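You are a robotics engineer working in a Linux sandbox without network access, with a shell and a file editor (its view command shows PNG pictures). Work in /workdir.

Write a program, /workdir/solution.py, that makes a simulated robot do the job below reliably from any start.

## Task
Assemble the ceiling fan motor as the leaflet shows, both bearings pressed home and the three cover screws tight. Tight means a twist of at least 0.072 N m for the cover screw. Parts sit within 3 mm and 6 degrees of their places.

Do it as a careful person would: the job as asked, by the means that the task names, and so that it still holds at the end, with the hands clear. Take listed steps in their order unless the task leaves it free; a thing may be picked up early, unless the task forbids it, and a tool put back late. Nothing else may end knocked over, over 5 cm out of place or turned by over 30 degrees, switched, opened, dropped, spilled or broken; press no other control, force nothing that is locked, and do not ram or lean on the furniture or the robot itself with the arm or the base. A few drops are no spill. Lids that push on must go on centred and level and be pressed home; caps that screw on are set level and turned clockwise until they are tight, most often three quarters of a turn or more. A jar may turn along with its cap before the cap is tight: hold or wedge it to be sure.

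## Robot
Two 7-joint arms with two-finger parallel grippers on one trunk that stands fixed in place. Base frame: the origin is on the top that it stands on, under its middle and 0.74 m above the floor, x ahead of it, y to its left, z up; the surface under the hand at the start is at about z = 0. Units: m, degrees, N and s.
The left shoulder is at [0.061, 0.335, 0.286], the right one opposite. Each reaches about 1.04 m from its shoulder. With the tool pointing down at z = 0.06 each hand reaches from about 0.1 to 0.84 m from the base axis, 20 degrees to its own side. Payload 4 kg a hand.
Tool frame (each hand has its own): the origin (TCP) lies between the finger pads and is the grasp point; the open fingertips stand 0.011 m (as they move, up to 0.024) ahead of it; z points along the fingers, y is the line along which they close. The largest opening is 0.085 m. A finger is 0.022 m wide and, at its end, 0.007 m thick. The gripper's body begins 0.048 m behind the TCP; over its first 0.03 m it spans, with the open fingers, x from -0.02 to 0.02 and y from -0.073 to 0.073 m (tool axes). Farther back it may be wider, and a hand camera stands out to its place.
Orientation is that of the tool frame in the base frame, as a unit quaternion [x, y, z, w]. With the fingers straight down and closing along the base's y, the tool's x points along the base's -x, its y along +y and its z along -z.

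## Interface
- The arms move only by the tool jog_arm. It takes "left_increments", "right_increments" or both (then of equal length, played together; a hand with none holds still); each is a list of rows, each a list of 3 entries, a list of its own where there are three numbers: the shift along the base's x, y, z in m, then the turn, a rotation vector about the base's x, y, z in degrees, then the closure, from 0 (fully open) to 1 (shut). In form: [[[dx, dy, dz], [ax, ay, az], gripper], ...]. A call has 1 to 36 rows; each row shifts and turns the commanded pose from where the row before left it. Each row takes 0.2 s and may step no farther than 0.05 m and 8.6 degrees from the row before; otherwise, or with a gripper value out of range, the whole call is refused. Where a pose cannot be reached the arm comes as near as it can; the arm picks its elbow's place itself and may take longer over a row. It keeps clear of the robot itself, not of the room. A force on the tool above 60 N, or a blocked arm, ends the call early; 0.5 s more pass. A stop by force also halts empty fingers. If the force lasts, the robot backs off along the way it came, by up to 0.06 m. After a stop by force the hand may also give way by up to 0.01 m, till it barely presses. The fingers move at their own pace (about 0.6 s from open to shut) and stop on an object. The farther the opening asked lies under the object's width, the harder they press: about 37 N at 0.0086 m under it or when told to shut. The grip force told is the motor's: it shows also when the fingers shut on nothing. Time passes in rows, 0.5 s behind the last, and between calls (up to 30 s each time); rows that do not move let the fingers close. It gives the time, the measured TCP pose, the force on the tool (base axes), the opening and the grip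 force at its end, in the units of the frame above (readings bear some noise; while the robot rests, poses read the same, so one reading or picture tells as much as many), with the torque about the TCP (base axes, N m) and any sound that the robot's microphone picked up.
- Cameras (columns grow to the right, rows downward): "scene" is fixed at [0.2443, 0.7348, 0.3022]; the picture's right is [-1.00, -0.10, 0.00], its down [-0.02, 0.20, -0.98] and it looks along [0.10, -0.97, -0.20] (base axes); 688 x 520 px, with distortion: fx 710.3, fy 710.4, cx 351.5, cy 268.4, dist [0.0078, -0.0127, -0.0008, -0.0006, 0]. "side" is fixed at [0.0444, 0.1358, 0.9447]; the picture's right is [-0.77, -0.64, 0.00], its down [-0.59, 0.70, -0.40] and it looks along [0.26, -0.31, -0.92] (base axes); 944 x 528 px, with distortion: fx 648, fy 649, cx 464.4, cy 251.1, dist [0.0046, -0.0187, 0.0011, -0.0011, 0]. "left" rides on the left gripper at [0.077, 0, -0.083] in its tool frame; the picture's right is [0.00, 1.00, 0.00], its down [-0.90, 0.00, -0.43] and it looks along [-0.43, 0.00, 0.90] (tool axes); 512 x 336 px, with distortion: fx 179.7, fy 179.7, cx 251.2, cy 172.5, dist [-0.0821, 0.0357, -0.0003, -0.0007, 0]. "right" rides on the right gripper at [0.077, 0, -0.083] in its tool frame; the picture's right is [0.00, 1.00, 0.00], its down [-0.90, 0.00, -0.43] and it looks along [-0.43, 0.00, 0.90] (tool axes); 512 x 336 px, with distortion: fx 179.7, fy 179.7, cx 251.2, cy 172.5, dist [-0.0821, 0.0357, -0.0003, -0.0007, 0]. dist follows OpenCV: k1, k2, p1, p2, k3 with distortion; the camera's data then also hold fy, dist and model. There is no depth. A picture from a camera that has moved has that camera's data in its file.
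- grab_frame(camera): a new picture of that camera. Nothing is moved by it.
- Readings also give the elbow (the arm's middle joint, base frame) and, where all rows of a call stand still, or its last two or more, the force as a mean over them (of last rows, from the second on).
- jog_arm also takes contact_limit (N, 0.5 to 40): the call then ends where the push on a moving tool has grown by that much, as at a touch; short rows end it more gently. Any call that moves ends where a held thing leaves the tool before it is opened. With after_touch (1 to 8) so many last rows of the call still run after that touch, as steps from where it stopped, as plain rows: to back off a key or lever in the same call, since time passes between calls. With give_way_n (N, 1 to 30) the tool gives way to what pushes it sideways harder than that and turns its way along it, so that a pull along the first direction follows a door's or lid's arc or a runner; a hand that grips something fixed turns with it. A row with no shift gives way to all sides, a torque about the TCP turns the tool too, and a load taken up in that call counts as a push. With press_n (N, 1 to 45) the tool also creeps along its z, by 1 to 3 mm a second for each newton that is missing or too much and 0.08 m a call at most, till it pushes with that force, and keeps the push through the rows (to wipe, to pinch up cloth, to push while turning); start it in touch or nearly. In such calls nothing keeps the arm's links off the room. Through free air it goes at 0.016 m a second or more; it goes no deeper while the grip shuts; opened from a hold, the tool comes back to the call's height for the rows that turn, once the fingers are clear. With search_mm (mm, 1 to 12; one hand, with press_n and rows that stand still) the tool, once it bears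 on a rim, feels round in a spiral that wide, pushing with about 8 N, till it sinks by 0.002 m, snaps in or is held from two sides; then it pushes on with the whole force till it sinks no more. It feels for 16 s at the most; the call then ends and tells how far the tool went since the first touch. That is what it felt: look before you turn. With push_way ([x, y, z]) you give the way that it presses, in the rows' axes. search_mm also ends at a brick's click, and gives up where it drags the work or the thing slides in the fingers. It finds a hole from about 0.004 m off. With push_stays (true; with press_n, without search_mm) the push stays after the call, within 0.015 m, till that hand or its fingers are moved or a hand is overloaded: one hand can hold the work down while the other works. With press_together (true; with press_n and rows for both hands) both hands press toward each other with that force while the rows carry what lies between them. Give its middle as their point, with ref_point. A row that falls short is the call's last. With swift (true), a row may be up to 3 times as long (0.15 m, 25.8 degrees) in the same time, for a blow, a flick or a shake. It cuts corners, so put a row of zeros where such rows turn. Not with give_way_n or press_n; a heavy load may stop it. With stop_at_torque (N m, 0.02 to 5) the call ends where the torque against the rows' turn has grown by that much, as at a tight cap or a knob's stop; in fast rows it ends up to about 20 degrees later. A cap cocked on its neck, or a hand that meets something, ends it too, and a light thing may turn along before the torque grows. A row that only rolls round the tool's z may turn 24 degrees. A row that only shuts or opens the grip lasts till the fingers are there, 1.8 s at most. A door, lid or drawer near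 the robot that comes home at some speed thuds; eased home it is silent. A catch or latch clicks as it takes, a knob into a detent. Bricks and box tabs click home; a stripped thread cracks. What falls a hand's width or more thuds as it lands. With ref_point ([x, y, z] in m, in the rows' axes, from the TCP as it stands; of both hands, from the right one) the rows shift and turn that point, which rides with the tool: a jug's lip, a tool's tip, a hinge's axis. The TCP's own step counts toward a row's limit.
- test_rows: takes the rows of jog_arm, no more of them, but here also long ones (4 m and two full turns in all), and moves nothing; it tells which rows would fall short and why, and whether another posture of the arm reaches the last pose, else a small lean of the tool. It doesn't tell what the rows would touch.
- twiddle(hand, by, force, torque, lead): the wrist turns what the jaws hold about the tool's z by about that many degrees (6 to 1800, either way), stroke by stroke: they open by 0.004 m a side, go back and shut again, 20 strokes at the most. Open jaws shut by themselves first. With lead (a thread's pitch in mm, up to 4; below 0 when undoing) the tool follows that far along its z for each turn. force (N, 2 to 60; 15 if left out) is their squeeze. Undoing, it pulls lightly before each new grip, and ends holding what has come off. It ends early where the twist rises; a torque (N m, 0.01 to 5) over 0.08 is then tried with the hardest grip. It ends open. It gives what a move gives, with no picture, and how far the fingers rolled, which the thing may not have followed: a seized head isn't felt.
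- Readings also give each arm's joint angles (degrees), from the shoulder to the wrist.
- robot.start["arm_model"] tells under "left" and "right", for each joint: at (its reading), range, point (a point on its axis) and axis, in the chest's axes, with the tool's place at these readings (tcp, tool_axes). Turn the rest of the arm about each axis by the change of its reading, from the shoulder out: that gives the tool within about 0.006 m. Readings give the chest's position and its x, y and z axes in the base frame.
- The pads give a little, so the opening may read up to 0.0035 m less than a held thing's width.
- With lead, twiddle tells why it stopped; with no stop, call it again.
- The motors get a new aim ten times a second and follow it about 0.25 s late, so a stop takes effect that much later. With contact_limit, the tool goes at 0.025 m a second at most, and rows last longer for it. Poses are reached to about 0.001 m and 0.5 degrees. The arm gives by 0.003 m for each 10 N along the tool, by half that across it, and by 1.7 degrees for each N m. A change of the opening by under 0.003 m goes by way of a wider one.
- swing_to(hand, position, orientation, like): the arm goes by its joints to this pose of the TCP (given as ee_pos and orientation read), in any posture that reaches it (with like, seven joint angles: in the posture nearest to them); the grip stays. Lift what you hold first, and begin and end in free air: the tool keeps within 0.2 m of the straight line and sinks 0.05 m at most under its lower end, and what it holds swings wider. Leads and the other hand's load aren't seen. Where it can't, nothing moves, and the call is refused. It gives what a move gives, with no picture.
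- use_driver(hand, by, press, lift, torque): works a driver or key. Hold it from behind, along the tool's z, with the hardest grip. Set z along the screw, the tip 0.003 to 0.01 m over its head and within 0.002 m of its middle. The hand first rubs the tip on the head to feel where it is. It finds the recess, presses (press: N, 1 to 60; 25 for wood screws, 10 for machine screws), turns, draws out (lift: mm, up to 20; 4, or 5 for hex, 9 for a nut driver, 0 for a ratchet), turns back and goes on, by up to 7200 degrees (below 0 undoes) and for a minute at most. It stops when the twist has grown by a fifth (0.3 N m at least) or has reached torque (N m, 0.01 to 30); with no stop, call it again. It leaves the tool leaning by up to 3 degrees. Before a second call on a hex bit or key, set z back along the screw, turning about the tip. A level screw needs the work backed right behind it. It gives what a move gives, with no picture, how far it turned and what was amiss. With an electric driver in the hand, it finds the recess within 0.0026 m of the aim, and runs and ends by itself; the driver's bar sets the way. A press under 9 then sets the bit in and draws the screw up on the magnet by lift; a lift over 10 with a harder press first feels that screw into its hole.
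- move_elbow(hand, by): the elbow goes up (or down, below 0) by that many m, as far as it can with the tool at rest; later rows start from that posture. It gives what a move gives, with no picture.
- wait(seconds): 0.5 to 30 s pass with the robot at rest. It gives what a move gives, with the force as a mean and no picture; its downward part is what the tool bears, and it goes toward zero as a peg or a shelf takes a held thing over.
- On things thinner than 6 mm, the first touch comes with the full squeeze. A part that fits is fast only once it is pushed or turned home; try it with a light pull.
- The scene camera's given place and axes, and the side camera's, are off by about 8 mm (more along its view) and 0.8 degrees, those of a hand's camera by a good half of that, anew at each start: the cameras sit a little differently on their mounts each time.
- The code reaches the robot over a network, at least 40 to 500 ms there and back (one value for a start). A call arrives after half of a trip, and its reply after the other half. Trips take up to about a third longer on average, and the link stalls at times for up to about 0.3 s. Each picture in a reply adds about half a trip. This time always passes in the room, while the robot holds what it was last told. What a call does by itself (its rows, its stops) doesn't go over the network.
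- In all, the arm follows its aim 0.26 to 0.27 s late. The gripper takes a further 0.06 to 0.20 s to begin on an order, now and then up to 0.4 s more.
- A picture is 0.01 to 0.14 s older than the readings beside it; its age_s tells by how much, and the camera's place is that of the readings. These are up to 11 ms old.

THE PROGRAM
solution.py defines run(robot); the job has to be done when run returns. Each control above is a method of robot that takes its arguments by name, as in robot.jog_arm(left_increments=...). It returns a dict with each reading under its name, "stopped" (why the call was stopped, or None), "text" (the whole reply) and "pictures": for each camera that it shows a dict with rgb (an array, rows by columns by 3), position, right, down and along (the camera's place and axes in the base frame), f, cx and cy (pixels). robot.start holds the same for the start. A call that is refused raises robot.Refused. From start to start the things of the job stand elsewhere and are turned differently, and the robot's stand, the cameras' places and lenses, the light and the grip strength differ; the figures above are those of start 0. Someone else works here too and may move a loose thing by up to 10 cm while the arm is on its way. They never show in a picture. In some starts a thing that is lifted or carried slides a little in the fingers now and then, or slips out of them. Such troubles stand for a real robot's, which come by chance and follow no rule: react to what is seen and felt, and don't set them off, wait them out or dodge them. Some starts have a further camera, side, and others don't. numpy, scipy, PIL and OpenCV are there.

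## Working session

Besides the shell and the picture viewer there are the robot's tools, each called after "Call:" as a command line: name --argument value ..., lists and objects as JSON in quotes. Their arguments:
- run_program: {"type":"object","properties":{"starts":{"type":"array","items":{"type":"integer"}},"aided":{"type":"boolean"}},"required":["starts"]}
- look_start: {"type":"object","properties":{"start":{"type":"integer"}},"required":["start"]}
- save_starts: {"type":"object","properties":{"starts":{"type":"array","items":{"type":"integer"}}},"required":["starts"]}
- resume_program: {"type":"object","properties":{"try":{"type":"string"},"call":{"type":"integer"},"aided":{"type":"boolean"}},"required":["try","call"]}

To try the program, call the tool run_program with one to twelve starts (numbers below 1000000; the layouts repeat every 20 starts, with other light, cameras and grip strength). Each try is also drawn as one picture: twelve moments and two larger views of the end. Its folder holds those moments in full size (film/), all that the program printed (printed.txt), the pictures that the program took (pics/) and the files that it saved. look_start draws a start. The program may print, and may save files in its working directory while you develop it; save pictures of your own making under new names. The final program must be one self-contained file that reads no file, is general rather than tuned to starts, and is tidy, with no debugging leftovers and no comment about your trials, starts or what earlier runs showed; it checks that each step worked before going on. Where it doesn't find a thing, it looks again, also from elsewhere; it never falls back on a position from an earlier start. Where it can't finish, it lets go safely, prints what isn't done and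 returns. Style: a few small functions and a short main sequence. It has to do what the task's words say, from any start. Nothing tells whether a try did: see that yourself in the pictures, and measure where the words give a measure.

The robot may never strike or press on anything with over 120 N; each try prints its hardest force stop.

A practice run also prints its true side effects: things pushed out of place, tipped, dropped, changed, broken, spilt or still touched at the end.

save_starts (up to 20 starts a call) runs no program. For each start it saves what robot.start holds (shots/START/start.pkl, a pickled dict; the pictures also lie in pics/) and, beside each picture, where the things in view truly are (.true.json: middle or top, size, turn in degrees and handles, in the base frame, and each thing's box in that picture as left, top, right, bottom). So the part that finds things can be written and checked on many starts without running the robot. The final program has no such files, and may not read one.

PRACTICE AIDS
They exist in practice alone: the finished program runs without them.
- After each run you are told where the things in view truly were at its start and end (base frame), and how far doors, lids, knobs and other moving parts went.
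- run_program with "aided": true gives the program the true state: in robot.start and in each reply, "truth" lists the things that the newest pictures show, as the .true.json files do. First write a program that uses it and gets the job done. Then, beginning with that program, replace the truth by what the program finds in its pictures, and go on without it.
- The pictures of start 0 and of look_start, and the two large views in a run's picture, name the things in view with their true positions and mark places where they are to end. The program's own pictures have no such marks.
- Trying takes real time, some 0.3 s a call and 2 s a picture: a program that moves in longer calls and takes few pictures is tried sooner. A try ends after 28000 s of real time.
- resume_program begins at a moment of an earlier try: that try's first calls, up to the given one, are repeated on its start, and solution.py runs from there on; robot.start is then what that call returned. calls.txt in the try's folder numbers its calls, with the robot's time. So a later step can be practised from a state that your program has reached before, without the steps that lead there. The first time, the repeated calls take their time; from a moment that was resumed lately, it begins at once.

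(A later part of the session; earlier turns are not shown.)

Call:
run_program --starts '[2,7,8,23,26,30,34,0,5,18,29,31]' --aided true

```text
start 2: the program ran to its end; ended at 641 s after 498 calls; force stops 0; side effects: none; picture: runs/017_start2/film.png
truly, at the start (base frame, m): rotor ring middle [0.187, -0.592, 0.009], turned 164.0 degrees; wound stator middle [0.459, -0.609, 0.056], turned -86.0 degrees; upper motor cover middle [0.423, -0.142, 0.021], turned -79.0 degrees; grey dust seal middle [0.151, -0.381, 0.005], turned 120.0 degrees; small black bearing middle [0.288, -0.184, 0.005], turned 179.0 degrees; large red bearing middle [0.208, -0.23, 0.006], turned -36.0 degrees; cover screw middle [0.505, -0.335, 0.041], turned -90.0 degrees; cover screw middle [0.505, -0.365, 0.041], turned -90.0 degrees; cover screw middle [0.505, -0.395, 0.041], turned -90.0 degrees; yellow screwdriver middle [0.505, -0.428, 0.083], turned -90.0 degrees; yellow sleeve middle [0.32, 0.01, 0.03], turned -90.0 degrees; black sleeve middle [0.32, 0.05, 0.03], turned -90.0 degrees; shielded bearing middle [0.44, 0.1, 0.005], turned -90.0 degrees; red sleeve middle [0.32, 0.09, 0.03], turned -90.0 degrees; sleeve rack middle [0.32, 0.07, 0.014], turned -90.0 degrees; lower motor cover middle [0.36, -0.38, 0.018], turned -90.0 degrees
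truly, at the end (base frame, m): rotor ring middle [0.361, -0.379, 0.036], turned -133.0 degrees; wound stator middle [0.361, -0.379, 0.066], turned -14.0 degrees; upper motor cover middle [0.361, -0.379, 0.057], turned -89.0 degrees; grey dust seal middle [0.151, -0.381, 0.005], turned 120.0 degrees; small black bearing middle [0.361, -0.379, 0.013], turned 126.0 degrees; large red bearing middle [0.361, -0.379, 0.06], turned -51.0 degrees; cover screw middle [0.287, -0.381, 0.043], turned 177.0 degrees; cover screw middle [0.471, -0.367, 0.003], turned 22.0 degrees; cover screw middle [0.399, -0.443, 0.043], turned 119.0 degrees; yellow screwdriver middle [0.505, -0.428, 0.083], turned -90.0 degrees; ceiling fan motor leaflet middle [0.637, -0.38, 0.133], turned -90.0 degrees; lower motor cover middle [0.361, -0.379, 0.018], turned -89.0 degrees; stator block middle [0.473, -0.518, 0.008], turned -91.0 degrees
[press the black bearing home] Trouble: the fingers missed the small black bearing
[press the black bearing home] Trouble: the fingers missed the small black bearing
[set screw 1] Trouble: the fingers missed the screw
[set screw 1] Trouble: the fingers missed the screw
[set screw 2] Trouble: stopped in row 12 (right hand): the held thing left the tool; the commanded pose is now the measured one
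[set screw 3] Trouble: no screw is to be seen in the block
[set screw 3] Trouble: no screw is to be seen in the block
[set screw 3] Trouble: no screw is to be seen in the block
[set screw 3] Trouble: no screw is to be seen in the block
[set screw 3] Trouble: no screw is to be seen in the block
Not done: set screw 3; tighten screw 1; tighten screw 2; tighten screw 3; put the screwdriver back; fit the dust seal
t 641.1 real 878

start 7: the program ran to its end; ended at 2799 s after 1597 calls; force stops 0; side effects: none; picture: runs/017_start7/film.png
truly, at the start (base frame, m): rotor ring middle [0.172, -0.599, 0.009], turned -20.0 degrees; wound stator middle [0.437, -0.606, 0.061], turned -104.0 degrees; upper motor cover middle [0.363, -0.123, 0.021], turned -84.0 degrees; grey dust seal middle [0.178, -0.37, 0.005], turned -19.0 degrees; small black bearing middle [0.191, -0.255, 0.005], turned 157.0 degrees; large red bearing middle [0.181, -0.124, 0.006], turned 11.0 degrees; cover screw middle [0.505, -0.335, 0.041], turned -90.0 degrees; cover screw middle [0.505, -0.365, 0.041], turned -90.0 degrees; cover screw middle [0.505, -0.395, 0.041], turned -90.0 degrees; yellow screwdriver middle [0.505, -0.428, 0.083], turned -90.0 degrees; stator block middle [0.437, -0.606, 0.008], turned -104.0 degrees; lower motor cover middle [0.36, -0.38, 0.018], turned -90.0 degrees; ceiling fan motor leaflet middle [0.637, -0.38, 0.133], turned -90.0 degrees; yellow sleeve middle [0.32, 0.01, 0.03], turned -90.0 degrees; black sleeve middle [0.32, 0.05, 0.03], turned -90.0 degrees; red sleeve middle [0.32, 0.09, 0.03], turned -90.0 degrees
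truly, at the end (base frame, m): rotor ring middle [0.361, -0.379, 0.036], turned 40.0 degrees; wound stator middle [0.361, -0.378, 0.066], turned -89.0 degrees; upper motor cover middle [0.361, -0.379, 0.057], turned -90.0 degrees; grey dust seal middle [0.36, -0.378, 0.083], turned 54.0 degrees; small black bearing middle [0.361, -0.379, 0.013], turned -173.0 degrees; large red bearing middle [0.361, -0.378, 0.06], turned -33.0 degrees; cover screw middle [0.287, -0.379, 0.038], turned 161.0 degrees; cover screw middle [0.398, -0.443, 0.038], turned 102.0 degrees; cover screw middle [0.397, -0.315, 0.038], turned -137.0 degrees; yellow screwdriver middle [0.502, -0.427, 0.082], turned -37.0 degrees; lower motor cover middle [0.361, -0.379, 0.018], turned -90.0 degrees; ceiling fan motor leaflet middle [0.637, -0.38, 0.133], turned -90.0 degrees; stator block middle [0.436, -0.605, 0.008], turned -104.0 degrees
[tighten screw 1] Trouble: the screwdriver has turned in the fingers
[tighten screw 2] Trouble: the screwdriver has turned in the fingers
[tighten screw 2] Trouble: the screwdriver has turned in the fingers
[tighten screw 2] Trouble: the bit has found no recess
[tighten screw 3] Trouble: the screwdriver has turned in the fingers
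[tighten screw 3] Trouble: the screwdriver has turned in the fingers
[put the screwdriver back] Trouble: the screwdriver does not go in
The motor is assembled.
t 2799.3 real 4599

start 8: the program ran to its end; ended at 346 s after 252 calls; force stops 0; side effects: none; picture: runs/017_start8/film.png
truly, at the start (base frame, m): rotor ring middle [0.163, -0.57, 0.009], turned 28.0 degrees; wound stator middle [0.415, -0.609, 0.056], turned 65.0 degrees; upper motor cover middle [0.411, -0.178, 0.021], turned 81.0 degrees; grey dust seal middle [0.133, -0.398, 0.005], turned 57.0 degrees; small black bearing middle [0.251, -0.238, 0.005], turned -26.0 degrees; large red bearing middle [0.174, -0.312, 0.006], turned 140.0 degrees; cover screw middle [0.505, -0.335, 0.041], turned -90.0 degrees; cover screw middle [0.505, -0.365, 0.041], turned -90.0 degrees; cover screw middle [0.505, -0.395, 0.041], turned -90.0 degrees; yellow screwdriver middle [0.505, -0.428, 0.083], turned -90.0 degrees; stator block middle [0.471, -0.532, 0.008], turned -107.0 degrees; ceiling fan motor leaflet middle [0.637, -0.38, 0.133], turned -90.0 degrees; lower motor cover middle [0.36, -0.38, 0.018], turned -90.0 degrees; yellow sleeve middle [0.32, 0.01, 0.03], turned -90.0 degrees; black sleeve middle [0.32, 0.05, 0.03], turned -90.0 degrees; red sleeve middle [0.32, 0.09, 0.03], turned -90.0 degrees
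truly, at the end (base frame, m): rotor ring middle [0.202, -0.568, 0.009], turned 50.0 degrees; wound stator middle [0.415, -0.609, 0.056], turned 65.0 degrees; upper motor cover middle [0.411, -0.178, 0.021], turned 81.0 degrees; grey dust seal middle [0.133, -0.398, 0.005], turned 57.0 degrees; small black bearing middle [0.36, -0.38, 0.013], turned -41.0 degrees; large red bearing middle [0.174, -0.312, 0.006], turned 140.0 degrees; cover screw middle [0.505, -0.335, 0.041], turned -90.0 degrees; cover screw middle [0.505, -0.365, 0.041], turned -90.0 degrees; cover screw middle [0.505, -0.395, 0.041], turned -90.0 degrees; lower motor cover middle [0.36, -0.38, 0.018], turned -90.0 degrees; yellow screwdriver middle [0.505, -0.428, 0.083], turned -90.0 degrees; stator block middle [0.471, -0.532, 0.008], turned -107.0 degrees
[fit the rotor ring] Trouble: the rotor ring has slid in the fingers
[fit the rotor ring] Trouble: the rotor ring has slid in the fingers
[fit the rotor ring] Trouble: stopped in row 5 (right hand): the held thing left the tool; the commanded pose is now the measured one
[fit the rotor ring] Trouble: the rotor ring has slid in the fingers
[fit the rotor ring] Trouble: the rotor ring has slid in the fingers
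Not done: fit the rotor ring; fit the stator; press the red bearing home; fit the upper cover; set screw 1; set screw 2; set screw 3; tighten screw 1; tighten screw 2; tighten screw 3; put the screwdriver back; fit the dust seal
t 346.1 real 474

start 23: the program ran to its end; ended at 2235 s after 1159 calls; force stops 0; side effects: none; picture: runs/017_start23/film.png
truly, at the start (base frame, m): rotor ring middle [0.57, -0.62, 0.009], turned 57.0 degrees; wound stator middle [0.703, -0.347, 0.056], turned -118.0 degrees; upper motor cover middle [0.375, -0.161, 0.021], turned 57.0 degrees; grey dust seal middle [0.591, -0.449, 0.005], turned -77.0 degrees; small black bearing middle [0.345, -0.43, 0.005], turned 101.0 degrees; large red bearing middle [0.439, -0.487, 0.006], turned -173.0 degrees; cover screw middle [0.594, -0.162, 0.041], turned -45.0 degrees; cover screw middle [0.615, -0.184, 0.041], turned -45.0 degrees; cover screw middle [0.636, -0.205, 0.041], turned -45.0 degrees; yellow sleeve middle [0.219, -0.049, 0.03], turned -45.0 degrees; black sleeve middle [0.191, -0.021, 0.03], turned -45.0 degrees; red sleeve middle [0.163, 0.007, 0.03], turned -45.0 degrees; sleeve rack middle [0.177, -0.007, 0.014], turned -45.0 degrees; shielded bearing middle [0.24, 0.099, 0.005], turned -45.0 degrees; blue sleeve middle [0.134, 0.035, 0.03], turned -45.0 degrees; lower motor cover middle [0.523, -0.297, 0.018], turned -45.0 degrees
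truly, at the end (base frame, m): rotor ring middle [0.525, -0.296, 0.036], turned 87.0 degrees; wound stator middle [0.525, -0.296, 0.066], turned -78.0 degrees; upper motor cover middle [0.525, -0.297, 0.057], turned 74.0 degrees; grey dust seal middle [0.525, -0.296, 0.083], turned -32.0 degrees; small black bearing middle [0.525, -0.296, 0.013], turned 115.0 degrees; large red bearing middle [0.525, -0.296, 0.06], turned -159.0 degrees; cover screw middle [0.471, -0.348, 0.038], turned -159.0 degrees; cover screw middle [0.596, -0.316, 0.038], turned 136.0 degrees; yellow screwdriver middle [0.659, -0.229, 0.083], turned -57.0 degrees; lower motor cover middle [0.525, -0.296, 0.018], turned -46.0 degrees; ceiling fan motor leaflet middle [0.708, -0.094, 0.133], turned -45.0 degrees; stator leaflet middle [0.257, 0.356, 0.133], turned -45.0 degrees; stator block middle [0.752, -0.395, 0.008], turned -39.0 degrees; shielded bearing middle [0.24, 0.099, 0.005], turned -45.0 degrees
[fit the upper cover] Trouble: the fingers missed the upper cover
[fit the upper cover] Trouble: stopped in row 9 (right hand): the held thing left the tool; the commanded pose is now the measured one
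[tighten screw 1] Trouble: the screwdriver has turned in the fingers
[tighten screw 1] Trouble: the screwdriver has turned in the fingers
[tighten screw 1] Trouble: the bit has found no recess
[tighten screw 1] Trouble: the screwdriver has turned in the fingers
[tighten screw 2] Trouble: the bit does not meet the head of the screw
[tighten screw 3] Trouble: the screwdriver has turned in the fingers
The motor is assembled.
t 2235.0 real 4203

start 26: the program ran to its end; ended at 2309 s after 1131 calls; force stops 0; side effects: none; picture: runs/017_start26/film.png
truly, at the start (base frame, m): rotor ring middle [0.518, -0.592, 0.009], turned -89.0 degrees; wound stator middle [0.765, -0.431, 0.056], turned 93.0 degrees; upper motor cover middle [0.409, -0.138, 0.021], turned -137.0 degrees; grey dust seal middle [0.375, -0.49, 0.005], turned -91.0 degrees; small black bearing middle [0.212, -0.141, 0.005], turned 47.0 degrees; large red bearing middle [0.276, -0.241, 0.006], turned -9.0 degrees; cover screw middle [0.594, -0.163, 0.041], turned -45.0 degrees; cover screw middle [0.615, -0.184, 0.041], turned -45.0 degrees; cover screw middle [0.636, -0.205, 0.041], turned -45.0 degrees; ceiling fan motor leaflet middle [0.715, -0.098, 0.133], turned -44.0 degrees; yellow screwdriver middle [0.66, -0.228, 0.083], turned -45.0 degrees; yellow sleeve middle [0.219, -0.049, 0.03], turned -45.0 degrees; lower motor cover middle [0.523, -0.297, 0.018], turned -45.0 degrees; black sleeve middle [0.191, -0.021, 0.03], turned -45.0 degrees; shielded bearing middle [0.24, 0.099, 0.005], turned -45.0 degrees; red sleeve middle [0.163, 0.007, 0.03], turned -45.0 degrees
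truly, at the end (base frame, m): rotor ring middle [0.525, -0.296, 0.036], turned -57.0 degrees; wound stator middle [0.525, -0.296, 0.066], turned 137.0 degrees; upper motor cover middle [0.525, -0.297, 0.057], turned -162.0 degrees; grey dust seal middle [0.375, -0.49, 0.005], turned -91.0 degrees; small black bearing middle [0.525, -0.297, 0.013], turned 40.0 degrees; large red bearing middle [0.525, -0.296, 0.06], turned -10.0 degrees; cover screw middle [0.475, -0.351, 0.038], turned 157.0 degrees; cover screw middle [0.502, -0.226, 0.043], turned -76.0 degrees; yellow screwdriver middle [0.658, -0.231, 0.082], turned -57.0 degrees; ceiling fan motor leaflet middle [0.715, -0.098, 0.133], turned -44.0 degrees; lower motor cover middle [0.525, -0.297, 0.018], turned -42.0 degrees; stator block middle [0.714, -0.366, 0.008], turned -44.0 degrees; stator leaflet middle [0.257, 0.356, 0.133], turned -45.0 degrees; shielded bearing middle [0.24, 0.099, 0.005], turned -45.0 degrees
[press the black bearing home] Trouble: stopped in row 9 (right hand): the held thing left the tool; the commanded pose is now the measured one
[press the red bearing home] Trouble: the fingers missed the large red bearing
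[fit the upper cover] Trouble: stopped in row 11 (right hand): the held thing left the tool; the commanded pose is now the measured one
[fit the upper cover] Trouble: the upper cover does not go in
[set screw 3] Trouble: no screw is to be seen in the block
[tighten screw 1] Trouble: the screwdriver has turned in the fingers
[tighten screw 1] Trouble: a screw does not come tight
[tighten screw 1] Trouble: the bit has found no recess
[tighten screw 1] Trouble: the bit has found no recess
[tighten screw 1] Trouble: the bit has found no recess
Not done: tighten screw 1; tighten screw 2; tighten screw 3; put the screwdriver back; fit the dust seal
t 2309.1 real 4074

start 30: the program ran to its end; ended at 1488 s after 865 calls; force stops 0; side effects: none; picture: runs/017_start30/film.png
truly, at the start (base frame, m): rotor ring middle [0.269, -0.289, 0.009], turned -93.0 degrees; wound stator middle [0.444, -0.37, 0.056], turned -137.0 degrees; upper motor cover middle [0.431, 0.129, 0.021], turned 85.0 degrees; grey dust seal middle [0.149, -0.131, 0.005], turned 115.0 degrees; small black bearing middle [0.245, 0.244, 0.005], turned -71.0 degrees; large red bearing middle [0.262, 0.046, 0.006], turned 60.0 degrees; cover screw middle [0.505, -0.035, 0.041], turned -90.0 degrees; cover screw middle [0.505, -0.065, 0.041], turned -90.0 degrees; cover screw middle [0.505, -0.095, 0.041], turned -90.0 degrees; yellow screwdriver middle [0.505, -0.128, 0.083], turned -90.0 degrees; ceiling fan motor leaflet middle [0.638, -0.077, 0.133], turned -90.0 degrees; stator block middle [0.45, -0.29, 0.008], turned -90.0 degrees; lower motor cover middle [0.36, -0.08, 0.018], turned -90.0 degrees; yellow sleeve middle [0.32, 0.31, 0.03], turned -90.0 degrees; black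 sleeve middle [0.32, 0.35, 0.03], turned -90.0 degrees; red sleeve middle [0.32, 0.39, 0.03], turned -90.0 degrees
truly, at the end (base frame, m): rotor ring middle [0.359, -0.079, 0.036], turned -94.0 degrees; wound stator middle [0.359, -0.079, 0.066], turned -7.0 degrees; upper motor cover middle [0.359, -0.079, 0.057], turned 29.0 degrees; grey dust seal middle [0.149, -0.131, 0.005], turned 115.0 degrees; small black bearing middle [0.359, -0.079, 0.013], turned -103.0 degrees; large red bearing middle [0.359, -0.079, 0.06], turned 26.0 degrees; cover screw middle [0.285, -0.078, 0.039], turned 69.0 degrees; cover screw middle [0.395, -0.144, 0.043], turned 119.0 degrees; cover screw middle [0.397, -0.016, 0.043], turned -78.0 degrees; yellow screwdriver middle [0.514, -0.12, 0.099], turned -41.0 degrees; ceiling fan motor leaflet middle [0.638, -0.077, 0.133], turned -90.0 degrees; lower motor cover middle [0.359, -0.079, 0.018], turned -91.0 degrees; stator block middle [0.45, -0.29, 0.008], turned -90.0 degrees; large stator middle [0.36, 0.57, 0.061], turned -90.0 degrees
[press the red bearing home] Trouble: stopped in row 8 (right hand): the held thing left the tool; the commanded pose is now the measured one
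[fit the upper cover] Trouble: stopped in row 8 (right hand): the held thing left the tool; the commanded pose is now the measured one
[tighten screw 1] Trouble: the screwdriver has turned in the fingers
[tighten screw 1] Trouble: the screwdriver has turned in the fingers
[tighten screw 1] Trouble: the fingers met something beside the screwdriver
[tighten screw 1] Trouble: the fingers met something beside the screwdriver
[tighten screw 1] Trouble: the fingers met something beside the screwdriver
Not done: tighten screw 1; tighten screw 2; tighten screw 3; put the screwdriver back; fit the dust seal
t 1487.5 real 2106

start 34: the program ran to its end; ended at 2717 s after 1691 calls; force stops 0; side effects: none; picture: runs/017_start34/film.png
truly, at the start (base frame, m): rotor ring middle [0.508, -0.631, 0.009], turned 58.0 degrees; wound stator middle [0.813, -0.441, 0.056], turned 111.0 degrees; upper motor cover middle [0.393, -0.111, 0.021], turned -33.0 degrees; grey dust seal middle [0.555, -0.432, 0.005], turned 126.0 degrees; small black bearing middle [0.392, -0.402, 0.005], turned -70.0 degrees; large red bearing middle [0.201, -0.241, 0.006], turned 157.0 degrees; lower motor cover middle [0.523, -0.297, 0.018], turned -45.0 degrees; yellow screwdriver middle [0.66, -0.228, 0.083], turned -45.0 degrees; ceiling fan motor leaflet middle [0.719, -0.101, 0.133], turned -45.0 degrees; yellow sleeve middle [0.219, -0.049, 0.03], turned -45.0 degrees; black sleeve middle [0.191, -0.021, 0.03], turned -45.0 degrees; shielded bearing middle [0.24, 0.099, 0.005], turned -45.0 degrees; stator block middle [0.735, -0.381, 0.008], turned -45.0 degrees; red sleeve middle [0.163, 0.007, 0.03], turned -45.0 degrees
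truly, at the end (base frame, m): rotor ring middle [0.524, -0.296, 0.036], turned 106.0 degrees; wound stator middle [0.525, -0.296, 0.066], turned 127.0 degrees; upper motor cover middle [0.525, -0.296, 0.057], turned -45.0 degrees; grey dust seal middle [0.525, -0.296, 0.083], turned -160.0 degrees; small black bearing middle [0.525, -0.296, 0.013], turned -69.0 degrees; large red bearing middle [0.525, -0.296, 0.06], turned 127.0 degrees; cover screw middle [0.596, -0.316, 0.038], turned 143.0 degrees; yellow screwdriver middle [0.658, -0.23, 0.083], turned 1.0 degrees; lower motor cover middle [0.525, -0.296, 0.018], turned -45.0 degrees; ceiling fan motor leaflet middle [0.719, -0.101, 0.133], turned -45.0 degrees; stator block middle [0.735, -0.381, 0.008], turned -45.0 degrees; stator leaflet middle [0.257, 0.356, 0.133], turned -45.0 degrees
[fit the rotor ring] Trouble: the rotor ring has slid in the fingers
[fit the rotor ring] Trouble: the rotor ring has slid in the fingers
[fit the rotor ring] Trouble: stopped in row 5 (right hand): the held thing left the tool; the commanded pose is now the measured one
[set screw 1] Trouble: the fingers met something beside the screw
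[tighten screw 1] Trouble: the screwdriver has turned in the fingers
[tighten screw 1] Trouble: the screwdriver has turned in the fingers
[tighten screw 2] Trouble: the screwdriver has turned in the fingers
[tighten screw 2] Trouble: the screwdriver has turned in the fingers
[tighten screw 3] Trouble: the screwdriver has turned in the fingers
[tighten screw 3] Trouble: the screwdriver has turned in the fingers
[tighten screw 3] Trouble: the screwdriver has turned in the fingers
The motor is assembled.
t 2716.5 real 4641

start 0: the program ran to its end; ended at 1817 s after 897 calls; force stops 0; side effects: none; picture: runs/017_start0/film.png
truly, at the start (base frame, m): rotor ring middle [0.251, -0.306, 0.009], turned 102.0 degrees; wound stator middle [0.43, -0.264, 0.061], turned -81.0 degrees; upper motor cover middle [0.415, 0.145, 0.021], turned -70.0 degrees; grey dust seal middle [0.231, -0.133, 0.005], turned 180.0 degrees; small black bearing middle [0.201, 0.006, 0.005], turned 68.0 degrees; large red bearing middle [0.187, 0.086, 0.006], turned 75.0 degrees; cover screw middle [0.505, -0.035, 0.041], turned -90.0 degrees; cover screw middle [0.505, -0.065, 0.041], turned -90.0 degrees; cover screw middle [0.505, -0.095, 0.041], turned -90.0 degrees; yellow screwdriver middle [0.505, -0.128, 0.083], turned -90.0 degrees; stator block middle [0.43, -0.264, 0.008], turned -81.0 degrees; ceiling fan motor leaflet middle [0.637, -0.08, 0.133], turned -90.0 degrees; lower motor cover middle [0.36, -0.08, 0.018], turned -90.0 degrees; yellow sleeve middle [0.32, 0.31, 0.03], turned -90.0 degrees; black sleeve middle [0.32, 0.35, 0.03], turned -90.0 degrees; shielded bearing middle [0.44, 0.4, 0.005], turned -90.0 degrees
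truly, at the end (base frame, m): rotor ring middle [0.36, -0.079, 0.036], turned 72.0 degrees; wound stator middle [0.36, -0.079, 0.066], turned -51.0 degrees; upper motor cover middle [0.359, -0.078, 0.057], turned -90.0 degrees; grey dust seal middle [0.359, -0.078, 0.083], turned -165.0 degrees; small black bearing middle [0.36, -0.079, 0.013], turned 38.0 degrees; large red bearing middle [0.36, -0.079, 0.06], turned 45.0 degrees; cover screw middle [0.286, -0.079, 0.038], turned -168.0 degrees; cover screw middle [0.398, -0.143, 0.038], turned 120.0 degrees; cover screw middle [0.397, -0.014, 0.038], turned -132.0 degrees; yellow screwdriver middle [0.507, -0.129, 0.083], turned -90.0 degrees; lower motor cover middle [0.36, -0.079, 0.018], turned -90.0 degrees; ceiling fan motor leaflet middle [0.637, -0.08, 0.133], turned -90.0 degrees; stator block middle [0.428, -0.266, 0.008], turned -81.0 degrees; large stator middle [0.36, 0.57, 0.061], turned -90.0 degrees
[tighten screw 1] Trouble: the screwdriver has turned in the fingers
[tighten screw 2] Trouble: the screwdriver has turned in the fingers
[tighten screw 3] Trouble: the screwdriver has turned in the fingers
The motor is assembled.
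t 1816.5 real 3193

start 5: the program ran to its end; ended at 2698 s after 1359 calls; force stops 0; side effects: none; picture: runs/017_start5/film.png
truly, at the start (base frame, m): rotor ring middle [0.218, -0.261, 0.009], turned -85.0 degrees; wound stator middle [0.445, -0.372, 0.056], turned 68.0 degrees; upper motor cover middle [0.287, 0.138, 0.021], turned 106.0 degrees; grey dust seal middle [0.435, -0.21, 0.005], turned -154.0 degrees; small black bearing middle [0.125, -0.057, 0.005], turned 20.0 degrees; large red bearing middle [0.212, -0.011, 0.006], turned 86.0 degrees; cover screw middle [0.505, -0.035, 0.041], turned -90.0 degrees; cover screw middle [0.505, -0.065, 0.041], turned -90.0 degrees; cover screw middle [0.505, -0.095, 0.041], turned -90.0 degrees; yellow screwdriver middle [0.505, -0.128, 0.083], turned -90.0 degrees; stator block middle [0.454, -0.292, 0.008], turned -94.0 degrees; yellow sleeve middle [0.32, 0.31, 0.03], turned -90.0 degrees; ceiling fan motor leaflet middle [0.637, -0.08, 0.133], turned -90.0 degrees; lower motor cover middle [0.36, -0.08, 0.018], turned -90.0 degrees; black sleeve middle [0.32, 0.35, 0.03], turned -90.0 degrees; red sleeve middle [0.32, 0.39, 0.03], turned -90.0 degrees
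truly, at the end (base frame, m): rotor ring middle [0.361, -0.078, 0.036], turned -12.0 degrees; wound stator middle [0.361, -0.079, 0.066], turned 44.0 degrees; upper motor cover middle [0.361, -0.078, 0.057], turned 30.0 degrees; grey dust seal middle [0.362, -0.079, 0.083], turned -78.0 degrees; small black bearing middle [0.361, -0.079, 0.013], turned 51.0 degrees; large red bearing middle [0.361, -0.079, 0.06], turned 130.0 degrees; cover screw middle [0.287, -0.079, 0.038], turned 160.0 degrees; cover screw middle [0.398, -0.143, 0.038], turned 70.0 degrees; cover screw middle [0.398, -0.015, 0.038], turned -142.0 degrees; yellow screwdriver middle [0.502, -0.128, 0.082], turned -47.0 degrees; lower motor cover middle [0.361, -0.079, 0.018], turned -90.0 degrees; ceiling fan motor leaflet middle [0.637, -0.08, 0.133], turned -90.0 degrees; stator block middle [0.454, -0.292, 0.008], turned -94.0 degrees; large stator middle [0.36, 0.57, 0.061], turned -90.0 degrees
[tighten screw 2] Trouble: the screwdriver has turned in the fingers
[tighten screw 2] Trouble: the screwdriver has turned in the fingers
[tighten screw 3] Trouble: the screwdriver has turned in the fingers
[tighten screw 3] Trouble: the screwdriver has turned in the fingers
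[put the screwdriver back] Trouble: the screwdriver does not go in
The motor is assembled.
t 2697.6 real 4379

start 18: the program ran to its end; ended at 654 s after 469 calls; force stops 0; side effects: none; picture: runs/017_start18/film.png
truly, at the start (base frame, m): rotor ring middle [0.284, -0.361, 0.009], turned 135.0 degrees; wound stator middle [0.459, -0.361, 0.061], turned -65.0 degrees; upper motor cover middle [0.407, 0.113, 0.021], turned 100.0 degrees; grey dust seal middle [0.498, -0.235, 0.005], turned -34.0 degrees; small black bearing middle [0.434, -0.255, 0.005], turned -79.0 degrees; large red bearing middle [0.202, 0.173, 0.006], turned -172.0 degrees; cover screw middle [0.505, -0.085, 0.041], turned -90.0 degrees; cover screw middle [0.505, -0.115, 0.041], turned -90.0 degrees; cover screw middle [0.505, -0.145, 0.041], turned -90.0 degrees; yellow screwdriver middle [0.505, -0.178, 0.083], turned -90.0 degrees; stator block middle [0.459, -0.361, 0.008], turned -65.0 degrees; ceiling fan motor leaflet middle [0.637, -0.13, 0.133], turned -90.0 degrees; lower motor cover middle [0.36, -0.13, 0.018], turned -90.0 degrees; yellow sleeve middle [0.32, 0.26, 0.03], turned -90.0 degrees
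truly, at the end (base frame, m): rotor ring middle [0.361, -0.13, 0.036], turned 165.0 degrees; wound stator middle [0.36, -0.131, 0.066], turned -35.0 degrees; upper motor cover middle [0.361, -0.13, 0.057], turned 30.0 degrees; grey dust seal middle [0.498, -0.235, 0.005], turned -34.0 degrees; small black bearing middle [0.36, -0.13, 0.013], turned -19.0 degrees; large red bearing middle [0.36, -0.131, 0.06], turned 156.0 degrees; cover screw middle [0.503, -0.085, 0.044], turned -94.0 degrees; cover screw middle [0.505, -0.115, 0.041], turned -90.0 degrees; cover screw middle [0.505, -0.145, 0.041], turned -90.0 degrees; yellow screwdriver middle [0.505, -0.178, 0.083], turned -90.0 degrees; ceiling fan motor leaflet middle [0.637, -0.13, 0.133], turned -90.0 degrees; lower motor cover middle [0.36, -0.13, 0.018], turned -90.0 degrees; stator block middle [0.457, -0.361, 0.008], turned -65.0 degrees; large stator middle [0.36, 0.52, 0.061], turned -90.0 degrees
[press the red bearing home] Trouble: the fingers missed the large red bearing
[set screw 2] Trouble: the fingers missed the screw
[set screw 2] Trouble: the fingers missed the screw
[set screw 2] Trouble: the fingers missed the screw
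[set screw 2] Trouble: the fingers missed the screw
[set screw 2] Trouble: the fingers missed the screw
Not done: set screw 2; set screw 3; tighten screw 1; tighten screw 2; tighten screw 3; put the screwdriver back; fit the dust seal
t 653.6 real 865

start 29: the program ran to its end; ended at 2159 s after 1297 calls; force stops 0; side effects: none; picture: runs/017_start29/film.png
truly, at the start (base frame, m): rotor ring middle [0.589, -0.619, 0.009], turned -111.0 degrees; wound stator middle [0.736, -0.399, 0.061], turned -35.0 degrees; upper motor cover middle [0.385, -0.112, 0.021], turned -34.0 degrees; grey dust seal middle [0.495, -0.445, 0.005], turned -78.0 degrees; small black bearing middle [0.311, -0.337, 0.005], turned 167.0 degrees; large red bearing middle [0.221, -0.361, 0.006], turned 129.0 degrees; yellow screwdriver middle [0.66, -0.228, 0.083], turned -45.0 degrees; ceiling fan motor leaflet middle [0.717, -0.1, 0.133], turned -43.0 degrees; lower motor cover middle [0.523, -0.297, 0.018], turned -45.0 degrees; yellow sleeve middle [0.219, -0.049, 0.03], turned -45.0 degrees; black sleeve middle [0.191, -0.021, 0.03], turned -45.0 degrees; shielded bearing middle [0.24, 0.099, 0.005], turned -45.0 degrees; red sleeve middle [0.163, 0.007, 0.03], turned -45.0 degrees
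truly, at the end (base frame, m): rotor ring middle [0.523, -0.297, 0.036], turned -82.0 degrees; wound stator middle [0.523, -0.296, 0.066], turned -22.0 degrees; upper motor cover middle [0.523, -0.297, 0.057], turned -44.0 degrees; grey dust seal middle [0.495, -0.445, 0.005], turned -78.0 degrees; small black bearing middle [0.523, -0.297, 0.013], turned -177.0 degrees; large red bearing middle [0.523, -0.296, 0.06], turned 129.0 degrees; ceiling fan motor leaflet middle [0.718, -0.099, 0.133], turned -43.0 degrees; yellow screwdriver middle [0.627, -0.302, 0.013], turned 180.0 degrees; lower motor cover middle [0.523, -0.297, 0.018], turned -44.0 degrees; stator block middle [0.734, -0.398, 0.008], turned -34.0 degrees; stator leaflet middle [0.257, 0.356, 0.133], turned -45.0 degrees; shielded bearing middle [0.24, 0.099, 0.005], turned -45.0 degrees
[press the black bearing home] Trouble: the small black bearing has moved
[fit the stator] Trouble: the stator does not go in
[tighten screw 1] Trouble: the screwdriver has turned in the fingers
[tighten screw 1] Trouble: the screwdriver has turned in the fingers
[tighten screw 2] Trouble: the bit has found no recess
[tighten screw 2] Trouble: the screwdriver has turned in the fingers
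[tighten screw 2] Trouble: the screwdriver has turned in the fingers
[tighten screw 2] Trouble: the fingers missed the screwdriver
[tighten screw 2] Trouble: the fingers missed the screwdriver
Not done: tighten screw 2; tighten screw 3; put the screwdriver back; fit the dust seal
t 2159.0 real 3544

start 31: the program ran to its end; ended at 938 s after 601 calls; force stops 0; side effects: none; picture: runs/017_start31/film.png
truly, at the start (base frame, m): rotor ring middle [0.292, -0.305, 0.009], turned 112.0 degrees; wound stator middle [0.456, -0.262, 0.061], turned -92.0 degrees; upper motor cover middle [0.412, 0.154, 0.021], turned -76.0 degrees; grey dust seal middle [0.113, -0.046, 0.005], turned 50.0 degrees; small black bearing middle [0.226, -0.124, 0.005], turned 115.0 degrees; large red bearing middle [0.222, 0.155, 0.006], turned 47.0 degrees; cover screw middle [0.505, -0.035, 0.041], turned -90.0 degrees; cover screw middle [0.505, -0.065, 0.041], turned -90.0 degrees; cover screw middle [0.505, -0.095, 0.041], turned -90.0 degrees; yellow screwdriver middle [0.505, -0.128, 0.083], turned -90.0 degrees; ceiling fan motor leaflet middle [0.637, -0.08, 0.133], turned -90.0 degrees; lower motor cover middle [0.36, -0.08, 0.018], turned -90.0 degrees; stator block middle [0.456, -0.262, 0.008], turned -92.0 degrees; yellow sleeve middle [0.32, 0.31, 0.03], turned -90.0 degrees; black sleeve middle [0.32, 0.35, 0.03], turned -90.0 degrees; red sleeve middle [0.32, 0.39, 0.03], turned -90.0 degrees
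truly, at the end (base frame, m): rotor ring middle [0.36, -0.08, 0.036], turned 124.0 degrees; wound stator middle [0.36, -0.08, 0.066], turned -61.0 degrees; upper motor cover middle [0.36, -0.08, 0.057], turned -90.0 degrees; grey dust seal middle [0.113, -0.046, 0.005], turned 50.0 degrees; small black bearing middle [0.36, -0.08, 0.013], turned 145.0 degrees; large red bearing middle [0.36, -0.08, 0.06], turned 17.0 degrees; cover screw middle [0.286, -0.08, 0.043], turned -179.0 degrees; cover screw middle [0.507, -0.068, 0.043], turned 53.0 degrees; cover screw middle [0.505, -0.095, 0.041], turned -90.0 degrees; yellow screwdriver middle [0.505, -0.128, 0.083], turned -90.0 degrees; ceiling fan motor leaflet middle [0.637, -0.08, 0.133], turned -90.0 degrees; lower motor cover middle [0.36, -0.08, 0.018], turned -90.0 degrees; stator block middle [0.455, -0.262, 0.008], turned -92.0 degrees; large stator middle [0.36, 0.57, 0.061], turned -90.0 degrees
[fit the rotor ring] Trouble: stopped in row 5 (right hand): the held thing left the tool; the commanded pose is now the measured one
[set screw 2] Trouble: the screw does not go in
[set screw 2] Trouble: the fingers missed the screw
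[set screw 2] Trouble: the fingers missed the screw
[set screw 2] Trouble: the fingers missed the screw
[set screw 2] Trouble: the fingers missed the screw
Not done: set screw 2; set screw 3; tighten screw 1; tighten screw 2; tighten screw 3; put the screwdriver back; fit the dust seal
t 937.2 real 1275
```

```bash
cd /workdir && sed -n '/===== set screw 3/,$p' runs/017_start0/log.txt | grep -v "fit_circles\|^ *[0-9.]* aim" | cut -c1-260 | head -120
```

```text
 577.4 ===== set screw 3 True call 425 real 856
 582.9 #429 p059_view_motor_tighten_logged
 589.2 #433 p060_view_motor_tighten_logged
 589.2 view_motor [ 0.3589 -0.0784  0.    ] err [-1.1  0.6  0. ] tilt 0.0/0 yaws [-89.0, -89.0]
 594.6 #436 p061_take_driver_tighten_logged_work
 594.6 fit_holder [ 0.505  -0.1275  0.041 ]
 596.9 #439 p062_take_driver_tighten_logged_work
 607.5 take_driver held [  0.6  -0.6 131.5] w 0.0260
 608.6 #448 move/sink/sink contac=3 [0.5071, -0.1098, 0.1716] F [-0.8, -0.1, 0.8] w 0.026 row 22: touch {}
 613.6    sunk: foot [ 0.5076 -0.109   0.04  ] F [-0.8, -0.1, 0.8] T [-0.03, 0.03, 0.01]
 615.8 #451 p063_feel_tip_tighten_logged_work
 615.8 feel_tip held [  1.    1.  130.2] w 0.0260 true mid [array([ 0.2,  1.1, 53.5])]
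 620.4 #455 p064_tighten_logged_work_work
 626.3 #462 move/sink/sink contac=3 [0.2828, -0.0784, 0.1816] F [0.0, -0.5, -0.2] w 0.026 row 8: touch {}
 628.5    sunk: foot [ 0.2851 -0.0783  0.0513] F [0.0, -0.5, -0.2] T [-0.03, -0.03, 0.0]
 633.4 set_bit held [  1.    1.  130.2] foot [ 0.2849 -0.0781  0.0588]
 633.4 #469 logged/work/work by=3600 press=10 lift=4 torque=0.13 [0.2853, -0.0794, 0.1825] F [-0.4, -0.1, -0.7] w 0.026  {'turned': 756.0}
 633.4    after: tool z [-0.1 -0.4] tip [ 0.284  -0.0794  0.0523] T [0.01, 0.01, 0.05] drv mid in tool [ 0.3 -0.2 53.5] 0 screw [([0.286, -0.08, 0.041], -177.0, 0)]
 633.4    text: t: 691.5
 699.0 #478 move/sink/sink contac=3 [0.2831, -0.0791, 0.1795] F [0.3, 0.2, -1.0] w 0.026 row 9: touch {}
 701.4    sunk: foot [ 0.2847 -0.0779  0.0492] F [0.3, 0.2, -1.0] T [0.03, -0.07, -0.04]
 706.3 set_bit held [ -0.1   1.6 130.2] foot [ 0.2856 -0.0789  0.0566]
 706.3 #485 logged/work/work by=3600 press=10 lift=4 torque=0.13 [0.2853, -0.0818, 0.1828] F [0.0, -0.4, -0.8] w 0.026  {'turned': 616.0}
 706.3    after: tool z [ 0.5 -0.1] tip [ 0.2849 -0.0822  0.0526] T [0.03, -0.01, -0.01] drv mid in tool [-0.9 -0.3 53.8] 1 screw [([0.286, -0.079, 0.04], -91.0, 0)]
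 706.3    text: t: 761.9
 768.1 #490 move/sink/sink contac=3 [0.285, -0.0757, 0.1796] F [0.2, 0.4, 1.3] w 0.026 row 9: touch {}
 770.6    sunk: foot [ 0.2838 -0.078   0.0493] F [0.2, 0.4, 1.3] T [0.01, 0.02, -0.02]
 775.6 set_bit held [ -3.6   1.1 130.2] foot [ 0.2846 -0.0782  0.0573]
 775.6 #497 logged/work/work by=3600 press=10 lift=4 torque=0.13 [0.2866, -0.0727, 0.18] F [-0.1, 0.3, -0.6] w 0.026  {'turned': 595.0}
 775.6    after: tool z [ 0.8 -1.1] tip [ 0.2872 -0.0717  0.0497] T [-0.01, -0.03, -0.02] drv mid in tool [-0.8  0.4 54. ] 1 screw [([0.286, -0.079, 0.04], -92.0, 0)]
 775.6    text: t: 824.2
 825.4 set_bit TROUBLE the screwdriver has turned in the fingers
 825.4 TROUBLE in tighten screw 1 : the screwdriver has turned in the fingers
 831.0 #503 move/sink/sink contac=3 [0.5044, -0.105, 0.1718] F [0.6, -0.4, -0.6] w 0.026 row 22: touch {}
 835.9    sunk: foot [ 0.5074 -0.1083  0.0414] F [0.6, -0.4, -0.6] T [0.03, 0.01, -0.02]
 838.0 #506 p065_feel_tip_put_driver_back_free_hand_work
 838.0 feel_tip held [ -2.5  -0.5 130.4] w 0.0260 true mid [array([-0.7, -0.1, 53.5])]
 844.9 #514 move/sink/sink contac=3.5 [0.5076, -0.1278, 0.1359] F [-0.5, -2.5, 0.3] w 0.026 row 30: touch {}
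 851.5    sunk: foot [ 0.5048 -0.1285  0.0054] F [-0.5, -2.5, 0.3] T [-0.15, -0.01, 0.04]
 852.9 insert screwdriver
 860.1 #521 p066_view_motor_tighten_logged
 866.5 #525 p067_view_motor_tighten_logged
 866.5 view_motor [ 0.3592 -0.0785  0.    ] err [-0.8  0.5  0. ] tilt 0.0/0 yaws [-90.0, -90.0]
 872.4 #528 p068_take_driver_tighten_logged_work
 872.4 fit_holder [ 0.505  -0.1273  0.041 ]
 874.8 #531 p069_take_driver_tighten_logged_work
 887.5 take_driver held [ -0.4  -0.3 130. ] w 0.0258
 888.7 #543 move/sink/sink contac=3 [0.508, -0.1097, 0.17] F [1.2, 0.0, 0.9] w 0.0258 row 22: touch {}
 893.6    sunk: foot [ 0.5072 -0.1086  0.0401] F [1.2, 0.0, 0.9] T [-0.01, 0.01, -0.04]
 895.7 #546 p070_feel_tip_tighten_logged_work
 895.7 feel_tip held [ -0.5   1.  128.8] w 0.0258 true mid [array([ 1.8,  0.3, 51.8])]
 901.2 #550 p071_tighten_logged_work_work
 907.1 #557 move/sink/sink contac=3 [0.2845, -0.0763, 0.1775] F [-0.2, 0.1, -0.8] w 0.0258 row 9: touch {}
 909.6    sunk: foot [ 0.285  -0.0773  0.049 ] F [-0.2, 0.1, -0.8] T [-0.04, 0.0, -0.01]
 911.2 set_bit held [ -0.5   1.  128.8] foot [ 0.2849 -0.0784  0.0564]
 911.2 #560 logged/work/work by=3600 press=10 lift=4 torque=0.13 [0.2852, -0.081, 0.1786] F [0.8, -0.4, -0.8] w 0.0258  {'turned': 626.0}
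 911.2    after: tool z [ 0.2 -0.5] tip [ 0.2846 -0.0816  0.0498] T [0.03, 0.03, 0.01] drv mid in tool [ 0.5  0.4 51.6] 2 screw [([0.286, -0.079, 0.038], -5.0, 0)]
 911.2    text: t: 965.5
 972.3 #565 move/sink/sink contac=3 [0.2876, -0.0761, 0.1743] F [-0.2, -1.0, 0.5] w 0.0258 row 11: touch {}
 975.2    sunk: foot [ 0.286  -0.0798  0.0458] F [-0.2, -1.0, 0.5] T [-0.03, 0.05, 0.03]
 976.9 set_bit held [ -3.7   0.5 128.8] foot [ 0.2846 -0.0783  0.053 ]
 976.9 #568 logged/work/work by=3600 press=10 lift=4 torque=0.13 [0.2866, -0.0776, 0.1731] F [-0.2, -0.2, 0.6] w 0.0258 the twist has grown {'turned': 48.0}
 976.9    after: tool z [ 1.2 -0.1] tip [ 0.2857 -0.079   0.0443] T [-0.02, -0.01, 0.01] drv mid in tool [ 0.3  0.3 52.1] 2 screw [([0.286, -0.079, 0.038], -169.0, 0)]
 976.9    text: t: 1006.1
1007.3 ===== tighten screw 1 True call 570 real 1668
1010.5 #574 p072_tighten_logged_work_work
1016.5 #581 move/sink/sink contac=3 [0.4, -0.1421, 0.1791] F [-1.0, 0.4, -0.4] w 0.0258 row 9: touch {}
1018.9    sunk: foot [ 0.3958 -0.143   0.0505] F [-1.0, 0.4, -0.4] T [0.09, 0.04, 0.02]
1023.9 set_bit held [ -4.3  -0.1 128.8] foot [ 0.3966 -0.1431  0.0575]
1023.9 #588 logged/work/work by=3600 press=10 lift=4 torque=0.13 [0.3965, -0.1425, 0.182] F [0.2, 0.2, -1.0] w 0.0258  {'turned': 704.0}
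1023.9    after: tool z [-1.9  0.1] tip [ 0.3963 -0.1433  0.0532] T [-0.01, 0.01, -0.02] drv mid in tool [ 0.8  0.3 52.1] 2 screw [([0.397, -0.143, 0.041], 164.0, 0)]
1023.9    text: t: 1089.8
1090.9 set_bit TROUBLE the screwdriver has turned in the fingers
1090.9 TROUBLE in tighten screw 2 : the screwdriver has turned in the fingers
1098.3 #594 move/sink/sink contac=3 [0.5112, -0.1083, 0.1704] F [0.5, 0.4, -0.5] w 0.0258 row 21: touch {}
1103.2    sunk: foot [ 0.5071 -0.1079  0.0418] F [0.5, 0.4, -0.5] T [-0.02, -0.01, 0.0]
1105.3 #597 p073_feel_tip_put_driver_back_free_hand_work
1105.3 feel_tip held [ -4.    0.  129.2] w 0.0258 true mid [array([ 1.3,  0.7, 51.8])]
1111.2 #604 move/sink/sink contac=3.5 [0.5089, -0.1279, 0.138] F [0.2, -2.0, -0.7] w 0.0258 row 27: touch {}
1117.1    sunk: foot [ 0.5042 -0.1293  0.0091] F [0.2, -2.0, -0.7] T [-0.23, 0.0, 0.02]
1118.6 insert screwdriver
1125.5 #611 p074_view_motor_tighten_logged
1131.7 #615 p075_view_motor_tighten_logged
1131.7 view_motor [ 0.3591 -0.078   0.    ] err [-0.9  1.   0. ] tilt 0.0/0 yaws [-90.0, -90.0]
1137.6 #618 p076_take_driver_tighten_logged_work
1137.6 fit_holder [ 0.505  -0.1275  0.041 ]
1139.9 #621 p077_take_driver_tighten_logged_work
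1152.6 take_driver held [ -0.9  -0.6 130.8] w 0.0261
1153.7 #633 move/sink/sink contac=3 [0.5088, -0.1084, 0.1706] F [0.5, -0.1, 0.2] w 0.0261 row 23: touch {}
1158.9    sunk: foot [ 0.5075 -0.1084  0.0399] F [0.5, -0.1, 0.2] T [-0.01, 0.0, 0.02]
1161.0 #636 p078_feel_tip_tighten_logged_work
1161.0 feel_tip held [ -0.5   1.  129.4] w 0.0261 true mid [array([-4. ,  0.2, 52.1])]
1165.0 #640 p079_tighten_logged_work_work
1170.9 #647 move/sink/sink contac=3 [0.396, -0.1417, 0.1787] F [0.3, -0.5, -1.0] w 0.0261 row 9: touch {}
1173.3    sunk: foot [ 0.3967 -0.1427  0.0492] F [0.3, -0.5, -1.0] T [0.06, -0.09, 0.0]
1178.3 set_bit held [ -0.5   1.  129.4] foot [ 0.3952 -0.1424  0.0568]
1178.3 #654 logged/work/work by=3600 press=10 lift=4 torque=0.13 [0.3956, -0.1423, 0.1812] F [-0.2, -1.0, -0.7] w 0.0261  {'turned': 696.0}
1178.3    after: tool z [-0.2 -0.3] tip [ 0.3956 -0.1421  0.0518] T [0.0, 0.0, 0.01] drv mid in tool [-3.6  0.6 52.2] 2 screw [([0.397, -0.143, 0.04], 174.0, 0)]
1178.3    text: t: 1241.8
1246.5 #660 move/sink/sink contac=3 [0.3955, -0.1424, 0.1765] F [0.0, 0.4, 0.9] w 0.0261 row 10: touch {}
1249.2    sunk: foot [ 0.3969 -0.1424  0.047 ] F [0.0, 0.4, 0.9] T [0.08, -0.06, -0.03]
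1254.2 set_bit held [ -1.3  -0.2 129.4] foot [ 0.3958 -0.1425  0.0546]
1254.2 #667 logged/work/work by=3600 press=10 lift=4 torque=0.13 [0.3957, -0.1425, 0.1801] F [0.2, 0.7, 0.0] w 0.0261  {'turned': 695.0}
1254.2    after: tool z [-0.4 -0.6] tip [ 0.3961 -0.1439  0.0507] T [-0.02, -0.04, -0.01] drv mid in tool [-3.8  0.7 53.1] 2 screw [([0.397, -0.143, 0.038], 179.0, 0)]
1254.2    text: t: 1315.1
1322.7 #676 move/sink/sink contac=3 [0.396, -0.1425, 0.1751] F [0.8, 0.5, -0.2] w 0.0261 row 12: touch {}
1325.8    sunk: foot [ 0.3979 -0.1422  0.0456] F [0.8, 0.5, -0.2] T [0.03, -0.08, -0.03]
1330.8 set_bit held [ -1.7   0.5 129.4] foot [ 0.3963 -0.1419  0.053 ]
1330.8 #683 logged/work/work by=3600 press=10 lift=4 torque=0.13 [0.3967, -0.1422, 0.1743] F [0.2, 0.3, 1.0] w 0.0261 the twist has grown {'turned': 5.0}
1330.8    after: tool z [ 0.8 -0.7] tip [ 0.3972 -0.1425  0.0449] T [-0.06, -0.02, -0.02] drv mid in tool [-3.7  0.7 53.2] 3 screw [([0.397, -0.143, 0.038], 120.0, 0)]
1330.8    text: t: 1354.0
1355.2 ===== tighten screw 2 True call 685 real 2372
1360.2 #689 p080_tighten_logged_work_work
1366.1 #696 move/sink/sink contac=3 [0.3955, -0.012, 0.1816] F [1.0, -0.2, 0.1] w 0.0261 row 8: touch {}
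1368.2    sunk: foot [ 0.3958 -0.0143  0.0521] F [1.0, -0.2, 0.1] T [-0.03, 0.01, -0.01]
1373.2 set_bit held [ -1.5   1.5 129.4] foot [ 0.3967 -0.0128  0.0596]
1373.2 #703 logged/work/work by=3600 press=10 lift=4 torque=0.13 [0.3942, -0.0143, 0.183] F [0.5, -0.5, -0.8] w 0.0261  {'turned': 696.0}
1373.2    after: tool z [-0.3 -1. ] tip [ 0.3941 -0.0146  0.0536] T [0.04, -0.01, 0.01] drv mid in tool [-3.8  0.5 53. ] 2 screw [([0.397, -0.015, 0.041], -68.0, 0)]
1373.2    text: t: 1432.6
1440.2 #712 move/sink/sink contac=3 [0.3932, -0.0142, 0.1805] F [0.2, -0.3, -0.6] w 0.0261 row 8: touch {}
```

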